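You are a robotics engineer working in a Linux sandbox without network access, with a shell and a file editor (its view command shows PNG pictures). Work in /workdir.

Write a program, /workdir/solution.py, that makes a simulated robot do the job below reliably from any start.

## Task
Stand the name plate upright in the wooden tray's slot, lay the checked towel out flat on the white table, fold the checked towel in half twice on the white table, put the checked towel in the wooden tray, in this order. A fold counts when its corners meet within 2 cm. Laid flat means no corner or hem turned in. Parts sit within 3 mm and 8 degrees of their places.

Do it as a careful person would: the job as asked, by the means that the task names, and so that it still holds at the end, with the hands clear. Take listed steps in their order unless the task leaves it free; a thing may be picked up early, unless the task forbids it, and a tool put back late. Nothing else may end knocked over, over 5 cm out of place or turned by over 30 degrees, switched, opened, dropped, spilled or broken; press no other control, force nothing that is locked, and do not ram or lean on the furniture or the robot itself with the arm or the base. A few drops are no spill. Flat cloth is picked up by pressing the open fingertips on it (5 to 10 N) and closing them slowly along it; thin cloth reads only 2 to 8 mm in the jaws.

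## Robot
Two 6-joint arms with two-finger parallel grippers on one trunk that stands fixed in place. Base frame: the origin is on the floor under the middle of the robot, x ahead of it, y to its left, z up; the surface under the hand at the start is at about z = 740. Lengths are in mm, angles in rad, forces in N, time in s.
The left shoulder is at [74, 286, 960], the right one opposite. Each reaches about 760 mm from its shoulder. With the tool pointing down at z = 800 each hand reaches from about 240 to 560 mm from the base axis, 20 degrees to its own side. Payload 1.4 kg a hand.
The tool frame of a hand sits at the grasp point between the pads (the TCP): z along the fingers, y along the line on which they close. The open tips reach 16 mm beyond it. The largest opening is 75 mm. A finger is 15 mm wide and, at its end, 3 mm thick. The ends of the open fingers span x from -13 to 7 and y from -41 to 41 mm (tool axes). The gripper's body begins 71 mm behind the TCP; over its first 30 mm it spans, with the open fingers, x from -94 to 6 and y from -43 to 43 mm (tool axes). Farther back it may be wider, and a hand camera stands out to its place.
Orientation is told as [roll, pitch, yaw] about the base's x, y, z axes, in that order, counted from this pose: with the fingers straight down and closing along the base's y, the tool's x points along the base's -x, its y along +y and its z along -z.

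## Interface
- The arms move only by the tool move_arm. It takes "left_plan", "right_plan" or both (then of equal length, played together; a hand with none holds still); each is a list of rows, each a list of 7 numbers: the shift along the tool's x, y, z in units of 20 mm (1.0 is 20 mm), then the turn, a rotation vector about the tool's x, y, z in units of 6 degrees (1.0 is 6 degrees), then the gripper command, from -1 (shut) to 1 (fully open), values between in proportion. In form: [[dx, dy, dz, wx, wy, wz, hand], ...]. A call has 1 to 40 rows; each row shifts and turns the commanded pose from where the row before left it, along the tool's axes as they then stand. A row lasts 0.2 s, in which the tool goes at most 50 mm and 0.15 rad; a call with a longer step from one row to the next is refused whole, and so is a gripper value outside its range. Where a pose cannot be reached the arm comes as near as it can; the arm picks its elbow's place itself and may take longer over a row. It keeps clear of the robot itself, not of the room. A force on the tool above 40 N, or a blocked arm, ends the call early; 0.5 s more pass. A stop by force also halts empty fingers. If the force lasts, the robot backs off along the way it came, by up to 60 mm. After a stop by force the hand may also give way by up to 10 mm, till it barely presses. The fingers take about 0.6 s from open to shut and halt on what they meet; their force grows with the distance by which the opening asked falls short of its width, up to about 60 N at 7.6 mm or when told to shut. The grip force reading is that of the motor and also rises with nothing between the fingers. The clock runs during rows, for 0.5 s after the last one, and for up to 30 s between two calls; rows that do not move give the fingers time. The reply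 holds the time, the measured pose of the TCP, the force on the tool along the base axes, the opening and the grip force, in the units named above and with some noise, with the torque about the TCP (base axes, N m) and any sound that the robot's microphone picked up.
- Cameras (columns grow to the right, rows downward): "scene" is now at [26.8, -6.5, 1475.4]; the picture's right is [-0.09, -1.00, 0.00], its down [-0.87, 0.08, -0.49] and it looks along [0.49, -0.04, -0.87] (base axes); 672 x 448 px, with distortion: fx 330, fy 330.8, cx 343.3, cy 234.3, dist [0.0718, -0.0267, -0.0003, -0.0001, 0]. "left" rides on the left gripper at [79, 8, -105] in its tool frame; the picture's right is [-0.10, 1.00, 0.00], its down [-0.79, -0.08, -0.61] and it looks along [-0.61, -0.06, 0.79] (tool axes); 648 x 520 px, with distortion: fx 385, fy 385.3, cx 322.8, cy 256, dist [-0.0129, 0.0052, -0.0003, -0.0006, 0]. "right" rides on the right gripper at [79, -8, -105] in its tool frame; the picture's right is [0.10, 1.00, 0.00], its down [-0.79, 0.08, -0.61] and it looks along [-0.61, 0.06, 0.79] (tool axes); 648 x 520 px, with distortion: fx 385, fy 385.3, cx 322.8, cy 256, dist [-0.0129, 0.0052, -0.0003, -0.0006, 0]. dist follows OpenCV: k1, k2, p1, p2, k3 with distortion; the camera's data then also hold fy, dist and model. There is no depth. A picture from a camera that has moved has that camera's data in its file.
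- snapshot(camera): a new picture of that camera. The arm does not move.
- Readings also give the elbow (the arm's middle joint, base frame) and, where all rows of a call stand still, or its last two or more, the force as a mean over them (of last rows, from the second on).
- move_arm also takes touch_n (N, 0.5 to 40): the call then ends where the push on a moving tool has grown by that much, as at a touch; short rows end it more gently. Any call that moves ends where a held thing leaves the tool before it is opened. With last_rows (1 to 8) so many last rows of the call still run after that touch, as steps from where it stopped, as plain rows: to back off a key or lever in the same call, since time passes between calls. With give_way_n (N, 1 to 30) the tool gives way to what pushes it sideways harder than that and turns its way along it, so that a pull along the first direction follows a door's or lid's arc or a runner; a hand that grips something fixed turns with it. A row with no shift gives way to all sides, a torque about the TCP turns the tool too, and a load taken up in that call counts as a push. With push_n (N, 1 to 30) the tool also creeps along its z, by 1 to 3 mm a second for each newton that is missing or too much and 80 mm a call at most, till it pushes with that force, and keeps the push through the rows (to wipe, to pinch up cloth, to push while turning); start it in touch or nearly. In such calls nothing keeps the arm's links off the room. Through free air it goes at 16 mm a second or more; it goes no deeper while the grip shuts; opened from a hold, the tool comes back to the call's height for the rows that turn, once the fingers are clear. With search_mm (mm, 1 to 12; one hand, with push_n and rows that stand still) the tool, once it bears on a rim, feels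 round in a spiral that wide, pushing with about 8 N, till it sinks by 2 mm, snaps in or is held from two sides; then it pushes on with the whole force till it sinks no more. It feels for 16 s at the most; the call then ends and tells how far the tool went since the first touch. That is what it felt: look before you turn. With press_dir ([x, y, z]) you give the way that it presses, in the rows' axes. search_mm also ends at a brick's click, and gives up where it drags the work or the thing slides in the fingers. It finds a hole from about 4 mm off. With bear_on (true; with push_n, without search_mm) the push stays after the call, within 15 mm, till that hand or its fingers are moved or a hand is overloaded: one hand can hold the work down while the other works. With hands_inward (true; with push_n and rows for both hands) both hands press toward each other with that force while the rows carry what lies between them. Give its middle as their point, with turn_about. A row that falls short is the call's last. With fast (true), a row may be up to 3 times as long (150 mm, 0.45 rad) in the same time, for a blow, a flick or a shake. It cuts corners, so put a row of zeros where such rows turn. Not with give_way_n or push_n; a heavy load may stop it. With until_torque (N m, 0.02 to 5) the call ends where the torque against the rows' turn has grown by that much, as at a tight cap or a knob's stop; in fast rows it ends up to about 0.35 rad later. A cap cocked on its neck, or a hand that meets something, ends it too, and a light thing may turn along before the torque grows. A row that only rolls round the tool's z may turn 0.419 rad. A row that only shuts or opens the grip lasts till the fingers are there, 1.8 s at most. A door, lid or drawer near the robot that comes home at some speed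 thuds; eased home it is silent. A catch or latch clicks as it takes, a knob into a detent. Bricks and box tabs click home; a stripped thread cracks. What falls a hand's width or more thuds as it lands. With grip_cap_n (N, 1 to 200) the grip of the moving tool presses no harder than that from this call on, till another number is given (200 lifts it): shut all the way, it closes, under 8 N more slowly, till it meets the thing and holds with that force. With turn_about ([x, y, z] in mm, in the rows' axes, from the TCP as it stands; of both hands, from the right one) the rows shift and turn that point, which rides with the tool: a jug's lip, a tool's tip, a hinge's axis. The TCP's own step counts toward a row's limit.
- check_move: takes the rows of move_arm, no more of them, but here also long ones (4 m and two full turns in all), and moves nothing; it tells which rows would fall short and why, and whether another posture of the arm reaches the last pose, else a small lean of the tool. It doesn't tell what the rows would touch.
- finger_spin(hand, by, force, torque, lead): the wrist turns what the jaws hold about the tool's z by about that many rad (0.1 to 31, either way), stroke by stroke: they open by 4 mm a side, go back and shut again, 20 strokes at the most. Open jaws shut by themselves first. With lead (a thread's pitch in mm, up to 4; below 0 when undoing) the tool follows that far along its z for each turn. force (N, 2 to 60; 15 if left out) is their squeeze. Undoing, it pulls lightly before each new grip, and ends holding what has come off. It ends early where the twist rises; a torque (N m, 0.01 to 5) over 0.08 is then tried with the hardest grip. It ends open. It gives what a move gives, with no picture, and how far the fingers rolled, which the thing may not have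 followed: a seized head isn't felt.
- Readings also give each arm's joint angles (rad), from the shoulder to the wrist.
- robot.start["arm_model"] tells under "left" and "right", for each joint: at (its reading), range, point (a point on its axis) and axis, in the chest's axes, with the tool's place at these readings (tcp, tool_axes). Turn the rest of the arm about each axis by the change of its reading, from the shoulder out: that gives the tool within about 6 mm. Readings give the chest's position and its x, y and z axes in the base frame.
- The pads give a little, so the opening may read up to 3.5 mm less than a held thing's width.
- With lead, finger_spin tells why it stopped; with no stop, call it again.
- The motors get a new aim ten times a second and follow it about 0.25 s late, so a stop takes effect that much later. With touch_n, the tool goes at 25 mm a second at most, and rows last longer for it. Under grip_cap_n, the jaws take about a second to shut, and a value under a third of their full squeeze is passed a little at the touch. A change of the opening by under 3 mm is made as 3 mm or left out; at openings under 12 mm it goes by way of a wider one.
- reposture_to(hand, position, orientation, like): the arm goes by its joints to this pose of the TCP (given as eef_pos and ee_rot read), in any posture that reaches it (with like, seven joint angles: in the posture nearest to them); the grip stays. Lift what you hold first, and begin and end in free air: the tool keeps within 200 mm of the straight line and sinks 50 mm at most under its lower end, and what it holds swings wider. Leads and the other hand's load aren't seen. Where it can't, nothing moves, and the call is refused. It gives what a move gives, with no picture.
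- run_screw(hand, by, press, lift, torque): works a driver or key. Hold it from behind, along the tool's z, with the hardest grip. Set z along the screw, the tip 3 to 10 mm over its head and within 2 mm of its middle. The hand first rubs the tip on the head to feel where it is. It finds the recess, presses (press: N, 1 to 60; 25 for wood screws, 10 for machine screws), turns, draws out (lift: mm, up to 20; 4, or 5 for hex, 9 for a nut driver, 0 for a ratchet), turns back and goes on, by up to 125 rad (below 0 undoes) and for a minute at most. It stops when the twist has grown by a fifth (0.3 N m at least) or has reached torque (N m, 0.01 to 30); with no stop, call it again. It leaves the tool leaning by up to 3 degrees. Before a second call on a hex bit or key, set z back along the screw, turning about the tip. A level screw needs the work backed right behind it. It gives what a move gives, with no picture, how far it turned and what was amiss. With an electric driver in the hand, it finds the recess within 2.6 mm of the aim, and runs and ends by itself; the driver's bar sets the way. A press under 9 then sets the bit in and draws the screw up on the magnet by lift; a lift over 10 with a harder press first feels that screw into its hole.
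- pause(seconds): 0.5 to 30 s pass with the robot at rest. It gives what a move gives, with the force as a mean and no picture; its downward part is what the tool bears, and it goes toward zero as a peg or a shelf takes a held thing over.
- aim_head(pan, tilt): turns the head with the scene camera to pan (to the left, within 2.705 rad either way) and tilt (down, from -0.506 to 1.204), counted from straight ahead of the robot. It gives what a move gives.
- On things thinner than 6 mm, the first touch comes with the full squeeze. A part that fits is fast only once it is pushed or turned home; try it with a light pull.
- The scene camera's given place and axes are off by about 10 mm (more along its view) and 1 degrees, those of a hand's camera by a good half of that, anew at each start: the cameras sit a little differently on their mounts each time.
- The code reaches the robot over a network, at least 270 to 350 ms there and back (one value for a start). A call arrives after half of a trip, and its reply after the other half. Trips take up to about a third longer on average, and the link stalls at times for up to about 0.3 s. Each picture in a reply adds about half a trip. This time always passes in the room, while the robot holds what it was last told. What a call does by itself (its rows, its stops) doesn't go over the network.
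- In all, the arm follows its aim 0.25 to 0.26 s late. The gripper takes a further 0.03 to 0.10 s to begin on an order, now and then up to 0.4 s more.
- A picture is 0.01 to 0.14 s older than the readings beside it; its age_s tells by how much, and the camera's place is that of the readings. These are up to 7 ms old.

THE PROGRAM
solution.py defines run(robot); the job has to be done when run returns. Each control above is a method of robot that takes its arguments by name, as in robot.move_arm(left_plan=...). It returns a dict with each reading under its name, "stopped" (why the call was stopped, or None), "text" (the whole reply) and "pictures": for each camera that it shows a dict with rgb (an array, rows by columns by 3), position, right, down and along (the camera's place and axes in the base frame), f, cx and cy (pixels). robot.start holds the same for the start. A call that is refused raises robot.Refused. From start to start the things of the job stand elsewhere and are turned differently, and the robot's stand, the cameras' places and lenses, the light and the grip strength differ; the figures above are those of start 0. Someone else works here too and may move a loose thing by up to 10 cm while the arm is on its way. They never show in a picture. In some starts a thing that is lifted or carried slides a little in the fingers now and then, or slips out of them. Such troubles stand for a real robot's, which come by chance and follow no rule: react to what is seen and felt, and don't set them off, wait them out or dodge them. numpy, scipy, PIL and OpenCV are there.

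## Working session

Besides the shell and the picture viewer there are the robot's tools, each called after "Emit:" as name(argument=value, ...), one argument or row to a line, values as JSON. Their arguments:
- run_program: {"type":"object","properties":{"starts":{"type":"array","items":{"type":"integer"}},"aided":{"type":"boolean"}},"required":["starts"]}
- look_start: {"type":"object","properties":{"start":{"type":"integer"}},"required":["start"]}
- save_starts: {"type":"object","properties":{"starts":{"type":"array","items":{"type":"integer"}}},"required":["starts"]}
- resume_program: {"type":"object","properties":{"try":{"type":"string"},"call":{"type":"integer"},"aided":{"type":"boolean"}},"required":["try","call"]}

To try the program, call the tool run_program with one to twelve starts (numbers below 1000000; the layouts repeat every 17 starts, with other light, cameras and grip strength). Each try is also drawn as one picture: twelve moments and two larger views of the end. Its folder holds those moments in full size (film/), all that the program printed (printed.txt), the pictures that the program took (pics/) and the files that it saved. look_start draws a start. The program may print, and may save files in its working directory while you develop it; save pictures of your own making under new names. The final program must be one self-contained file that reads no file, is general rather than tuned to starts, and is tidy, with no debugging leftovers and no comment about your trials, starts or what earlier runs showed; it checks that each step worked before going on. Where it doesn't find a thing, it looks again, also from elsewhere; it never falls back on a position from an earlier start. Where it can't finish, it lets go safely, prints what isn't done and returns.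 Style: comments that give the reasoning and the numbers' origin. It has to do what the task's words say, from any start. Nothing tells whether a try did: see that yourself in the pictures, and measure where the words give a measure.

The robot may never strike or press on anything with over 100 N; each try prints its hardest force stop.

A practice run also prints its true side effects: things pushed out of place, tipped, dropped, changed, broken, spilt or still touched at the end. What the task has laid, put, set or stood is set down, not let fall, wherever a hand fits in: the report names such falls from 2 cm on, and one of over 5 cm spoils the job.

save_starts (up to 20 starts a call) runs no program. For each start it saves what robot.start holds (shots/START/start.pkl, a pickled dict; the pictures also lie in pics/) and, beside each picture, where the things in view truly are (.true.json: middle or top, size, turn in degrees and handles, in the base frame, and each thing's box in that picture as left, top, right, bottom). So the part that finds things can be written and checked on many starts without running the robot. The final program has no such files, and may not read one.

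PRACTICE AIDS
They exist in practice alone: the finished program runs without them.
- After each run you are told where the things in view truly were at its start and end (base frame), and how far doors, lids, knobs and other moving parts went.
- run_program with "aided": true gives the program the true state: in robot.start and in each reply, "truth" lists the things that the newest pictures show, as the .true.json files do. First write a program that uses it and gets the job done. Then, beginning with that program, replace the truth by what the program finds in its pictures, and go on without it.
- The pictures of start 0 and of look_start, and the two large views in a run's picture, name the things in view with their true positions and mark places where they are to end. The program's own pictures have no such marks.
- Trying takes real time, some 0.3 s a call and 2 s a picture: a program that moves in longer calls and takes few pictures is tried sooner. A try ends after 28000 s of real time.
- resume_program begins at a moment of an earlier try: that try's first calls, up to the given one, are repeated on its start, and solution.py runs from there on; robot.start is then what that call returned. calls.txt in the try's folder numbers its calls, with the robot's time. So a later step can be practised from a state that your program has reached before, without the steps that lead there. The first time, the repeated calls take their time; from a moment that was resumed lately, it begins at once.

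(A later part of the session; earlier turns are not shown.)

```bash
cd /workdir && ls && wc -l src/*.py
```

```text
__pycache__
core0.py
exp.py
exp_cloth.py
exp_plate.py
expc.py
old
pics
runs
shots
solution.py
src
start0
tmp
tools
   391 src/a_core.py
   163 src/b_tray.py
   154 src/c_plate.py
   275 src/d_towel.py
    98 src/dev.py
   311 src/j_job.py
   256 src/k_cloth.py
   289 src/l_flat.py
   147 src/m_fold.py
  2084 total
```

View /workdir/tmp/a.png

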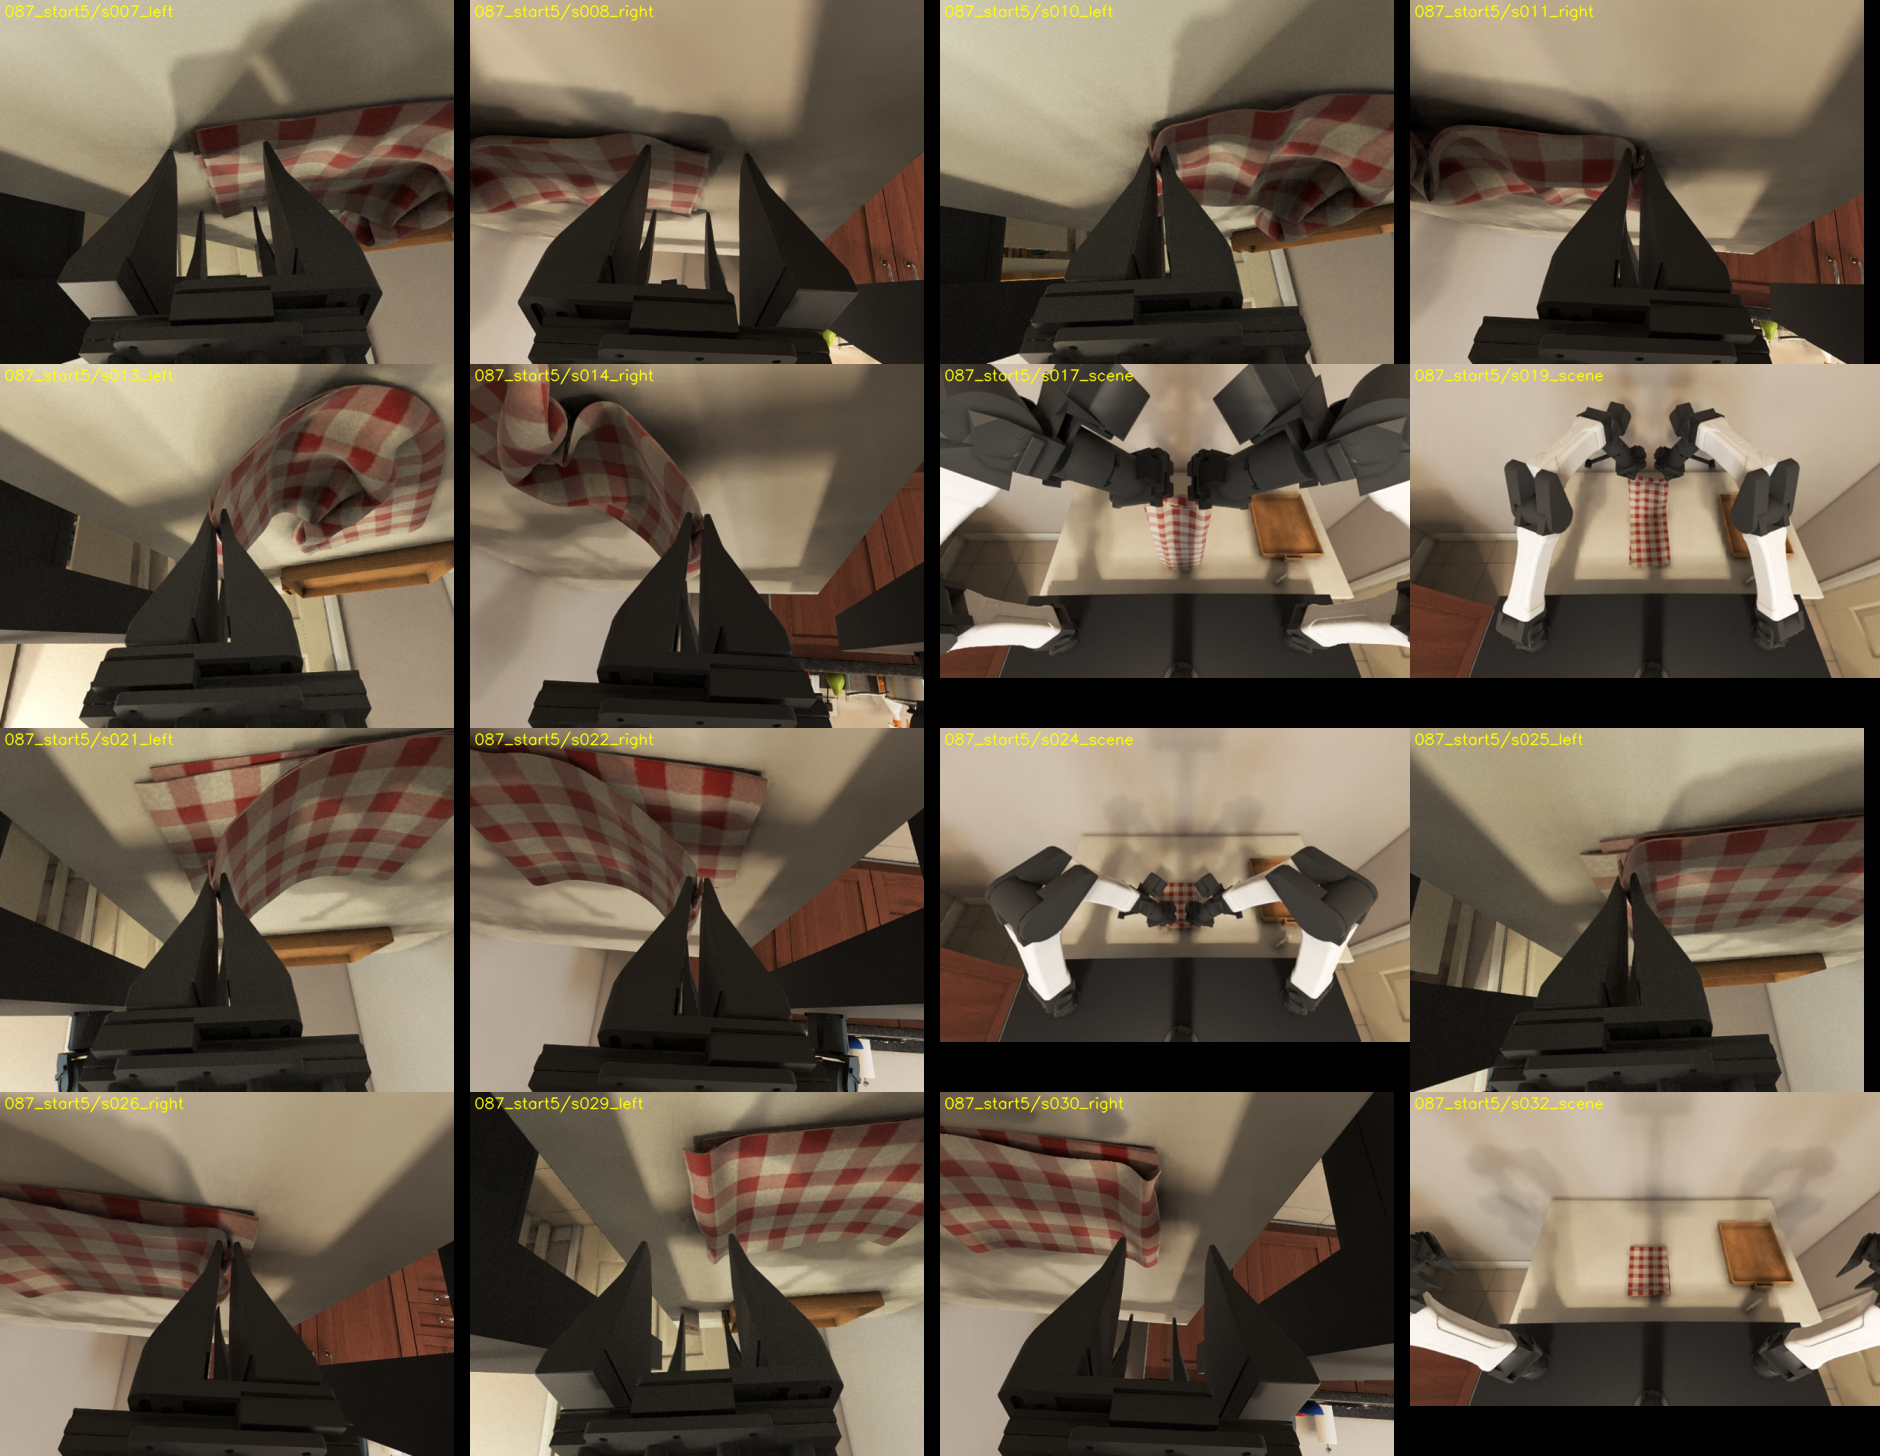

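```bash
cd /workdir && cat src/a_core.py
```

```text
from collections import namedtuple

import numpy as np
import cv2
from scipy import ndimage, optimize
from scipy.spatial.transform import Rotation

HANDS = ("left", "right")
SIDE = {"left": 1.0, "right": -1.0}
OTHER = {"left": "right", "right": "left"}
UP = np.array([0.0, 0.0, 1.0])
TABLE_Z = 740.0                       # given height of the work surface
TIP = 16.0                            # the fingertips reach this far beyond the TCP
OPEN_MM = 75.0
DOWN = np.diag([-1.0, 1.0, -1.0])     # tool axes at roll = pitch = yaw = 0
HAND_HULL = np.array([(x, y, z) for y in (-50, 50) for x, z in ((-94, -71), (6, -71), (50, -90), (100, -100))])  # body, camera


class Trouble(Exception):
    """A step cannot be done."""


# ---------------------------------------------------------------- geometry

def vec(*v):
    return np.array(v, float)


def norm(v):
    return float(np.linalg.norm(v))


def unit(v):
    return np.asarray(v, float) / max(norm(v), 1e-9)


def at_height(p, z):
    return vec(p[0], p[1], z)


def heading(v):
    return float(np.arctan2(v[1], v[0]))


def along(angle):
    return vec(np.cos(angle), np.sin(angle), 0.0)


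def wrap(angle, period=2 * np.pi):
    return (angle + period / 2) % period - period / 2


def rot(v):
    return Rotation.from_rotvec(v).as_matrix()


def rotvec(R):
    return Rotation.from_matrix(R).as_rotvec()


def tool_down(yaw, lean=0.0, roll=0.0):
    """Fingers down with the hand camera looking toward yaw; lean swings the fingertips
    that way (about the closing line), roll swings them to the left of it."""
    cy, sy, cl, sl, cr, sr = np.cos(yaw), np.sin(yaw), np.cos(lean), np.sin(lean), np.cos(roll), np.sin(roll)
    return (np.array([[cy, -sy, 0], [sy, cy, 0], [0, 0, 1]]) @ np.array([[cl, 0, -sl], [0, 1, 0], [sl, 0, cl]])
            @ np.array([[1, 0, 0], [0, cr, -sr], [0, sr, cr]]) @ DOWN)


# ---------------------------------------------------------------- arm kinematics

class Arm:
    """Closed-form kinematics; the lengths and limits are taken from the robot's arm_model.
    Joints here: azimuth, shoulder, elbow, wrist pitch, wrist side tilt, roll."""

    def __init__(self, model, chest):
        point, axis = np.array(model["point"]) + chest, np.array(model["axis"])
        at, limits = np.array(model["at"]), np.array(model["range"])
        self.base = at_height(point[0], point[1][2])
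        self.offset = norm(point[1] - self.base)
        self.upper, self.fore = norm(point[3] - point[1]), norm(point[4] - point[3])
        self.crank = at[1] + at[3] - np.arccos((point[4] - point[3])[2] / self.fore)
        wrist = point[6] + axis[6] * ((point[5] - point[6]) @ axis[6])
        self.link = norm(wrist - point[4])
        self.tcp = np.array(model["tool_axes"]) @ (np.array(model["tcp"]) + chest - wrist)
        self.limits = np.array([[-2.5, 2.5], limits[1], limits[3], limits[4],
                                limits[5] - np.pi / 2, limits[6]])
        self.error = np.zeros(6)
        self.floor = lambda points: TABLE_Z          # how high the things under these points are

    def points(self, q):
        """Shoulder, elbow, wrist pitch joint and wrist centre."""
        out = along(q[0])
        pts = [self.base + self.offset * out]
        for length, a in ((self.upper, q[1]), (self.fore, q[1] + q[2] - self.crank),
                          (self.link, q[1] + q[2] + q[3])):
            pts.append(pts[-1] + length * (out * np.sin(a) + UP * np.cos(a)))
        return pts

    def pose(self, q):
        R = self.axes(q[0], q[1] + q[2] + q[3], q[4], q[5])
        return self.points(q)[3] + R @ self.tcp, R

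    @staticmethod
    def axes(azimuth, pitch, side, roll):
        return rot(UP * azimuth) @ Rotation.from_euler("YXZ", [pitch, side, roll]).as_matrix()

    def angles(self, p, R):
        """The inverse of axes."""
        azimuth = heading(p - R @ self.tcp - self.base)
        c, s = np.cos(azimuth), np.sin(azimuth)
        M = np.array([[c, s, 0], [-s, c, 0], [0, 0, 1]]) @ R
        return vec(azimuth, np.arctan2(M[0, 2], M[2, 2]) % (2 * np.pi),
                   -np.arcsin(np.clip(M[1, 2], -1, 1)), np.arctan2(M[1, 0], M[1, 1]))

    def true(self, p, R, sign=1.0):
        """Where the hand is when it reads (p, R): each joint's reading is off by a steady angle."""
        q = self.joints(p, R)
        return (p, R) if q is None else self.pose(q + sign * self.error)

    def read(self, p, R):
        return self.true(p, R, -1.0)

    def joints(self, p, R):
        """The elbow-up solution, or None beyond the arm's length."""
        w = p - R @ self.tcp - self.base
        azimuth, pitch, side, roll = self.angles(p, R)
        r = np.hypot(w[0], w[1]) - self.offset - self.link * np.sin(pitch)
        z = w[2] - self.link * np.cos(pitch)
        bend = (r * r + z * z - self.upper ** 2 - self.fore ** 2) / (2 * self.upper * self.fore)
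        if abs(bend) >= 1:
            return None
        bend = np.arccos(bend)
        shoulder = np.arctan2(r, z) - np.arctan2(self.fore * np.sin(bend), self.upper + self.fore * np.cos(bend))
        elbow = bend + self.crank
        return vec(azimuth, shoulder, elbow, pitch - shoulder - elbow, side, roll)

    def margin(self, p, R):
        """Rad left to the nearest joint limit; a nearly straight elbow counts as one."""
        q = self.joints(p, R)
        if q is None:
            return -1.0
        q = q - self.error
        return float(min((q - self.limits[:, 0]).min(), (self.limits[:, 1] - q).min(),
                         q[2] - self.crank - 0.3))

    def fits(self, p, R, margin=0.1):
        hull = p + HAND_HULL @ R.T
        return (hull[:, 2] - self.floor(hull)).min() > 12 and self.margin(p, R) > margin

    def reach(self, tip, yaw, lean=0.0, on_table=False, slew=90):
        """The pose with the fingertips at tip that is nearest to the wished lean and yaw, slew degrees off at the
        most. On the table both tips must be level, and beyond 38 degrees of lean the camera would touch."""
        leans = np.arange(-22, 39, 4) if on_table else np.arange(-10, 91, 8)
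        rolls = [0] if on_table else np.arange(-60, 61, 10)
        grid = np.radians([(t, l, r) for t in np.arange(-slew, slew + 1, 5 if on_table else 10) for l in leans for r in rolls])
        grid = np.vstack([[0, lean, 0], grid])
        cost = (9 if on_table else 1) * grid[:, 0] ** 2 + (grid[:, 1] - lean) ** 2 + 1.5 * grid[:, 2] ** 2
        for turn, tilt, roll in grid[np.argsort(cost, kind="stable")]:
            R = tool_down(yaw + turn, tilt, roll)
            p = tip - TIP * R[:, 2]
            if self.fits(p, R) and (not on_table or self.margin(p + 60 * UP, R) > 0.05):
                return p, R
        return None

    def hold(self, tip, yaw):
        """The same for a hand that carries cloth. It gains reach by swinging its fingers away from the
        robot, if possible about the base's y, which doesn't twist a hem held between both hands."""
        outward = heading(tip - self.base)
        grid = np.array([(tilt, share * outward, turn) for tilt in np.radians(np.arange(-35, 100, 5))
                         for share in (0, 0.35, 0.7, 1) for turn in np.radians(np.arange(-180, 180, 15))])
        cost = 0.3 * grid[:, 0] ** 2 + 2 * (grid[:, 1] * np.sin(grid[:, 0])) ** 2 + grid[:, 2] ** 2
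        for tilt, way, turn in grid[np.argsort(cost, kind="stable")]:
            R = rot(tilt * along(way - np.pi / 2)) @ tool_down(yaw + turn)
            p = tip - TIP * R[:, 2]
            if self.fits(p, R, 0.12):
                return p, R
        return None


# ---------------------------------------------------------------- cameras

class View:
    """A picture with the pinhole model of its camera (R: right, down, along as columns)."""

    def __init__(self, picture, camera="scene"):
        self.camera, self.tool, self.opening = camera, None, OPEN_MM
        self.rgb = np.ascontiguousarray(picture["rgb"][:, :, :3]).astype(np.uint8)
        self.K = np.array([[picture["f"], 0, picture["cx"]],
                           [0, picture.get("fy", picture["f"]), picture["cy"]], [0, 0, 1.0]])
        self.dist = np.array(picture.get("dist", np.zeros(5)), float)
        axes = np.array([picture["right"], picture["down"], picture["along"]], float).T
        self.R = Rotation.from_matrix(axes).as_matrix()
        self.p = np.array(picture["position"], float)
        self.given = self.p, self.R

    def hues(self, blur=0.8):
        """log(R/G) and log(G/B): shadows hardly change these."""
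        f = cv2.GaussianBlur(self.rgb.astype(np.float32), (0, 0), blur) + 4
        return np.log(f[..., 0] / f[..., 1]), np.log(f[..., 1] / f[..., 2])

    def hidden(self):
        """The pixels that a hand camera's own fingers and gripper cover, with a margin."""
        mask = np.zeros(self.rgb.shape[:2], np.uint8)
        if self.tool is not None:
            p, R = self.tool
            for side in (-1, 1):
                finger = [(x, side * (self.opening / 2 + y), z) for x, y, z in
                          ((7, 0, 16), (7, 3, 16), (-13, 0, 16), (7, 27, -50), (-50, 0, -60), (7, 0, -75), (7, 20, -75))]
                cv2.fillConvexPoly(mask, cv2.convexHull(self.project(p + finger @ R.T).astype(np.int32)), 1)
            mask[int(self.project(p + R @ vec(6, 0, -64))[1]):] = 1
        return cv2.dilate(mask, np.ones((13, 13), np.uint8)) > 0

    def inside(self, pixels, margin=0):
        rows, columns = self.rgb.shape[:2]
        return ((pixels >= margin) & (pixels <= vec(columns - 1, rows - 1) - margin)).all(-1)

    def project(self, points):
        points = np.asarray(points, float)
        c = (points - self.p) @ self.R
        depth = np.maximum(c[..., 2], 1e-3)
        x, y = c[..., 0] / depth, c[..., 1] / depth
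        r2 = np.minimum(x * x + y * y, 2.2)       # the lens polynomial holds only within the picture
        k1, k2, p1, p2, k3 = self.dist[:5]
        gain = 1 + r2 * (k1 + r2 * (k2 + r2 * k3))
        u = x * gain + 2 * p1 * x * y + p2 * (r2 + 2 * x * x)
        v = y * gain + p1 * (r2 + 2 * y * y) + 2 * p2 * x * y
        return np.stack([self.K[0, 0] * u + self.K[0, 2], self.K[1, 1] * v + self.K[1, 2]], -1)

    def rays(self, pixels):
        pixels = np.asarray(pixels, float)
        flat = cv2.undistortPoints(pixels.reshape(-1, 1, 2), self.K, self.dist).reshape(-1, 2)
        d = np.c_[flat, np.ones(len(flat))] @ self.R.T
        return (d / np.linalg.norm(d, axis=1, keepdims=True)).reshape(pixels.shape[:-1] + (3,))

    def on_level(self, pixels, z):
        d = self.rays(pixels)
        return self.p + d * ((z - self.p[2]) / np.minimum(d[..., 2], -1e-3))[..., None]


# ---------------------------------------------------------------- motion

ROW_MM, ROW_RAD = 20.0, np.radians(6.0)      # the units of a move_arm row


class Body:
    """Moves the arms to poses in the base frame. Rows are relative, so the commanded pose
    (aim) is kept here; it differs from the measured one when a hand presses on something."""

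    def __init__(self, robot):
        self.robot, self.now = robot, robot.start
        chest = np.array(self.now["chest position"], float)
        self.arm = {h: Arm(robot.start["arm_model"][h], chest) for h in HANDS}
        self.grip = {h: 1.0 for h in HANDS}
        self.told = {h: self.reading(h) for h in HANDS}
        self.mount = {camera: np.zeros(6) for camera in ("scene",) + HANDS}    # shift and turn, camera axes
        self.seat = {}                                                         # hand cameras, tool axes
        for hand in HANDS:
            view, (p, R) = View(robot.start["pictures"][hand]), self.reading(hand)
            self.seat[hand] = R.T @ (view.p - p), R.T @ view.R

    def reading(self, hand):
        R = Rotation.from_euler("xyz", self.now[hand + "_ee_rot"]).as_matrix() @ DOWN
        return np.array(self.now[hand + "_eef_pos"], float), R

    def pose(self, hand):
        return self.arm[hand].true(*self.reading(hand))

    def aim(self, hand):
        return self.arm[hand].true(*self.told[hand])

    def tip(self, hand):
        p, R = self.pose(hand)
        return p + TIP * R[:, 2]

    def width(self, hand):
        return float(self.now[hand + "_grip_width"])

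    def look(self, camera):
        view = View(self.robot.snapshot(camera=camera)["pictures"][camera], camera)
        if camera in HANDS:
            view.opening = self.width(camera)
        return self.correct(view)

    def correct(self, view):
        """Puts the view's camera where it truly is; a hand's view also gets the tool's pose."""
        p, R = view.given
        if view.camera in HANDS:
            shift, turn = self.seat[view.camera]
            view.tool = self.arm[view.camera].true(p - R @ turn.T @ shift, R @ turn.T)
            p, R = view.tool[0] + view.tool[1] @ shift, view.tool[1] @ turn
        mount = self.mount[view.camera]
        view.p, view.R = p + R @ mount[:3], R @ rot(mount[3:])
        return view

    def play(self, paths, **options):
        """paths: for each hand a list of (position, axes, grip), one for each row."""
        count = max(len(path) for path in paths.values())
        paths = {h: [(*self.arm[h].read(p, R), grip) for p, R, grip in path] for h, path in paths.items()}
        plans, last = {h: [] for h in paths}, dict(self.told)
        for k in range(count):
            ends = {h: path[min(k, len(path) - 1)] for h, path in paths.items()}
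            parts = max(max(norm(p - last[h][0]) / 49, norm(rotvec(last[h][1].T @ R)) / 0.148)
                        for h, (p, R, _) in ends.items())       # a row goes 50 mm and 0.15 rad at the most
            parts /= 3 if options.get("fast") else 1
            for hand, (*end, grip) in ends.items():
                for p, R in self.route(hand, last[hand], end, int(parts) + 1, False):
                    p0, R0 = last[hand]
                    row = np.r_[R0.T @ (p - p0) / ROW_MM, rotvec(R0.T @ R) / ROW_RAD, np.clip(grip, -1, 1)]
                    plans[hand].append([float(x) for x in row])
                    last[hand] = p, R
        for first in range(0, max(map(len, plans.values())), 40):
            part = {hand + "_plan": rows[first:first + 40] for hand, rows in plans.items()}
            self.now = self.robot.move_arm(**part, **options)
            for hand in plans:
                self.grip[hand] = part[hand + "_plan"][-1][6]
            if self.now["stopped"]:
                break
        stopped = self.now["stopped"]
        for hand, path in paths.items():
            p, R = self.reading(hand)
            astray = norm(p - path[-1][0]) > 35 or norm(rotvec(R.T @ path[-1][1])) > 0.12
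            self.told[hand] = (p, R) if self.now["stopped"] or astray else path[-1][:2]
            stopped = stopped or (astray and "fell short")
        return stopped

    def settle(self, hands):
        """For hands in free air. A row that falls a little short ends its call unnoticed, and all later
        rows are off by as much; friction alone leaves 7 mm and 1.2 degrees. An absolute move sets that right."""
        for hand in hands:
            (p, R), (aim, axes) = self.reading(hand), self.told[hand]
            if norm(p - aim) > 9 or norm(rotvec(R.T @ axes)) > 0.025:
                print("  settle", hand[0], "%.0f %.1f" % (norm(p - aim), np.degrees(norm(rotvec(R.T @ axes)))))
                try:
                    self.now = self.robot.reposture_to(
                        hand=hand, position=aim.tolist(), like=list(self.now[hand + "_joint angles"]),
                        orientation=Rotation.from_matrix(axes @ DOWN).as_euler("xyz").tolist())
                except self.robot.Refused:
                    self.told[hand] = p, R

    def route(self, hand, start, goal, count, by_joints):
        """count poses from start to goal, on a straight line or evenly in the joints."""
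        arm = self.arm[hand]
        steps = np.arange(1, count + 1) / count
        if by_joints:
            q0, q1 = arm.joints(*start), arm.joints(*goal)
            if q0 is not None and q1 is not None:
                return [arm.pose(q0 + s * (q1 - q0)) for s in steps]
        turn = rotvec(start[1].T @ goal[1])
        return [(start[0] + s * (goal[0] - start[0]), start[1] @ rot(s * turn)) for s in steps]

    def move(self, goals, step=40.0, by_joints=False, grip=None, rest=0, **options):
        """goals: for each hand a pose or a list of poses, passed together, at step mm a row."""
        goals = {h: g if isinstance(g, list) else [g] for h, g in goals.items()}
        last = {h: self.aim(h) for h in goals}
        paths = {h: [] for h in goals}
        for k in range(max(len(g) for g in goals.values())):
            ends = {h: g[min(k, len(g) - 1)] for h, g in goals.items()}
            count = 1
            while True:
                legs = {h: self.route(h, last[h], ends[h], count, by_joints) for h in goals}
                over = max(max(norm(b[0] - a[0]) / step, norm(rotvec(a[1].T @ b[1])) / 0.14)
                           for h, leg in legs.items() for a, b in zip([last[h]] + leg, leg))
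                if over <= 1.0:
                    break
                count = max(count + 1, int(count * over))
            for h, leg in legs.items():
                paths[h] += [(p, R, self.grip[h] if grip is None else grip) for p, R in leg]
            last = ends
        return self.play({h: path + path[-1:] * rest for h, path in paths.items()}, **options)

    def approach(self, hand, goal, back, distances):
        """Nears goal by way of these distances along back. Friction leaves the hand a few mm off its aim,
        by a lag that changes little while no joint turns back; each step makes up for most of the lag read."""
        self.move({hand: (goal[0] + distances[0] * back, goal[1])}, step=6, rest=1)
        for before, distance in zip(distances, distances[1:]):
            (p, R), (aim, axes) = self.pose(hand), self.aim(hand)
            lag = goal[0] + before * back - p
            self.move({hand: (aim + 0.75 * lag + (distance - before) * back, goal[1] @ R.T @ axes)}, step=6, rest=1)

    def jaws(self, hands, grip, rows=4, rest=2, **options):
        """Brings the fingers to grip over that many rows while the arms stand still."""
        paths = {}
        for hand in hands:
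            values = list(np.linspace(self.grip[hand], grip, rows + 1)[1:]) + [grip] * rest
            paths[hand] = [(*self.aim(hand), g) for g in values]
        return self.play(paths, **options)


def opening(mm):
    """The gripper command for that opening."""
    return 2.0 * mm / OPEN_MM - 1.0
```

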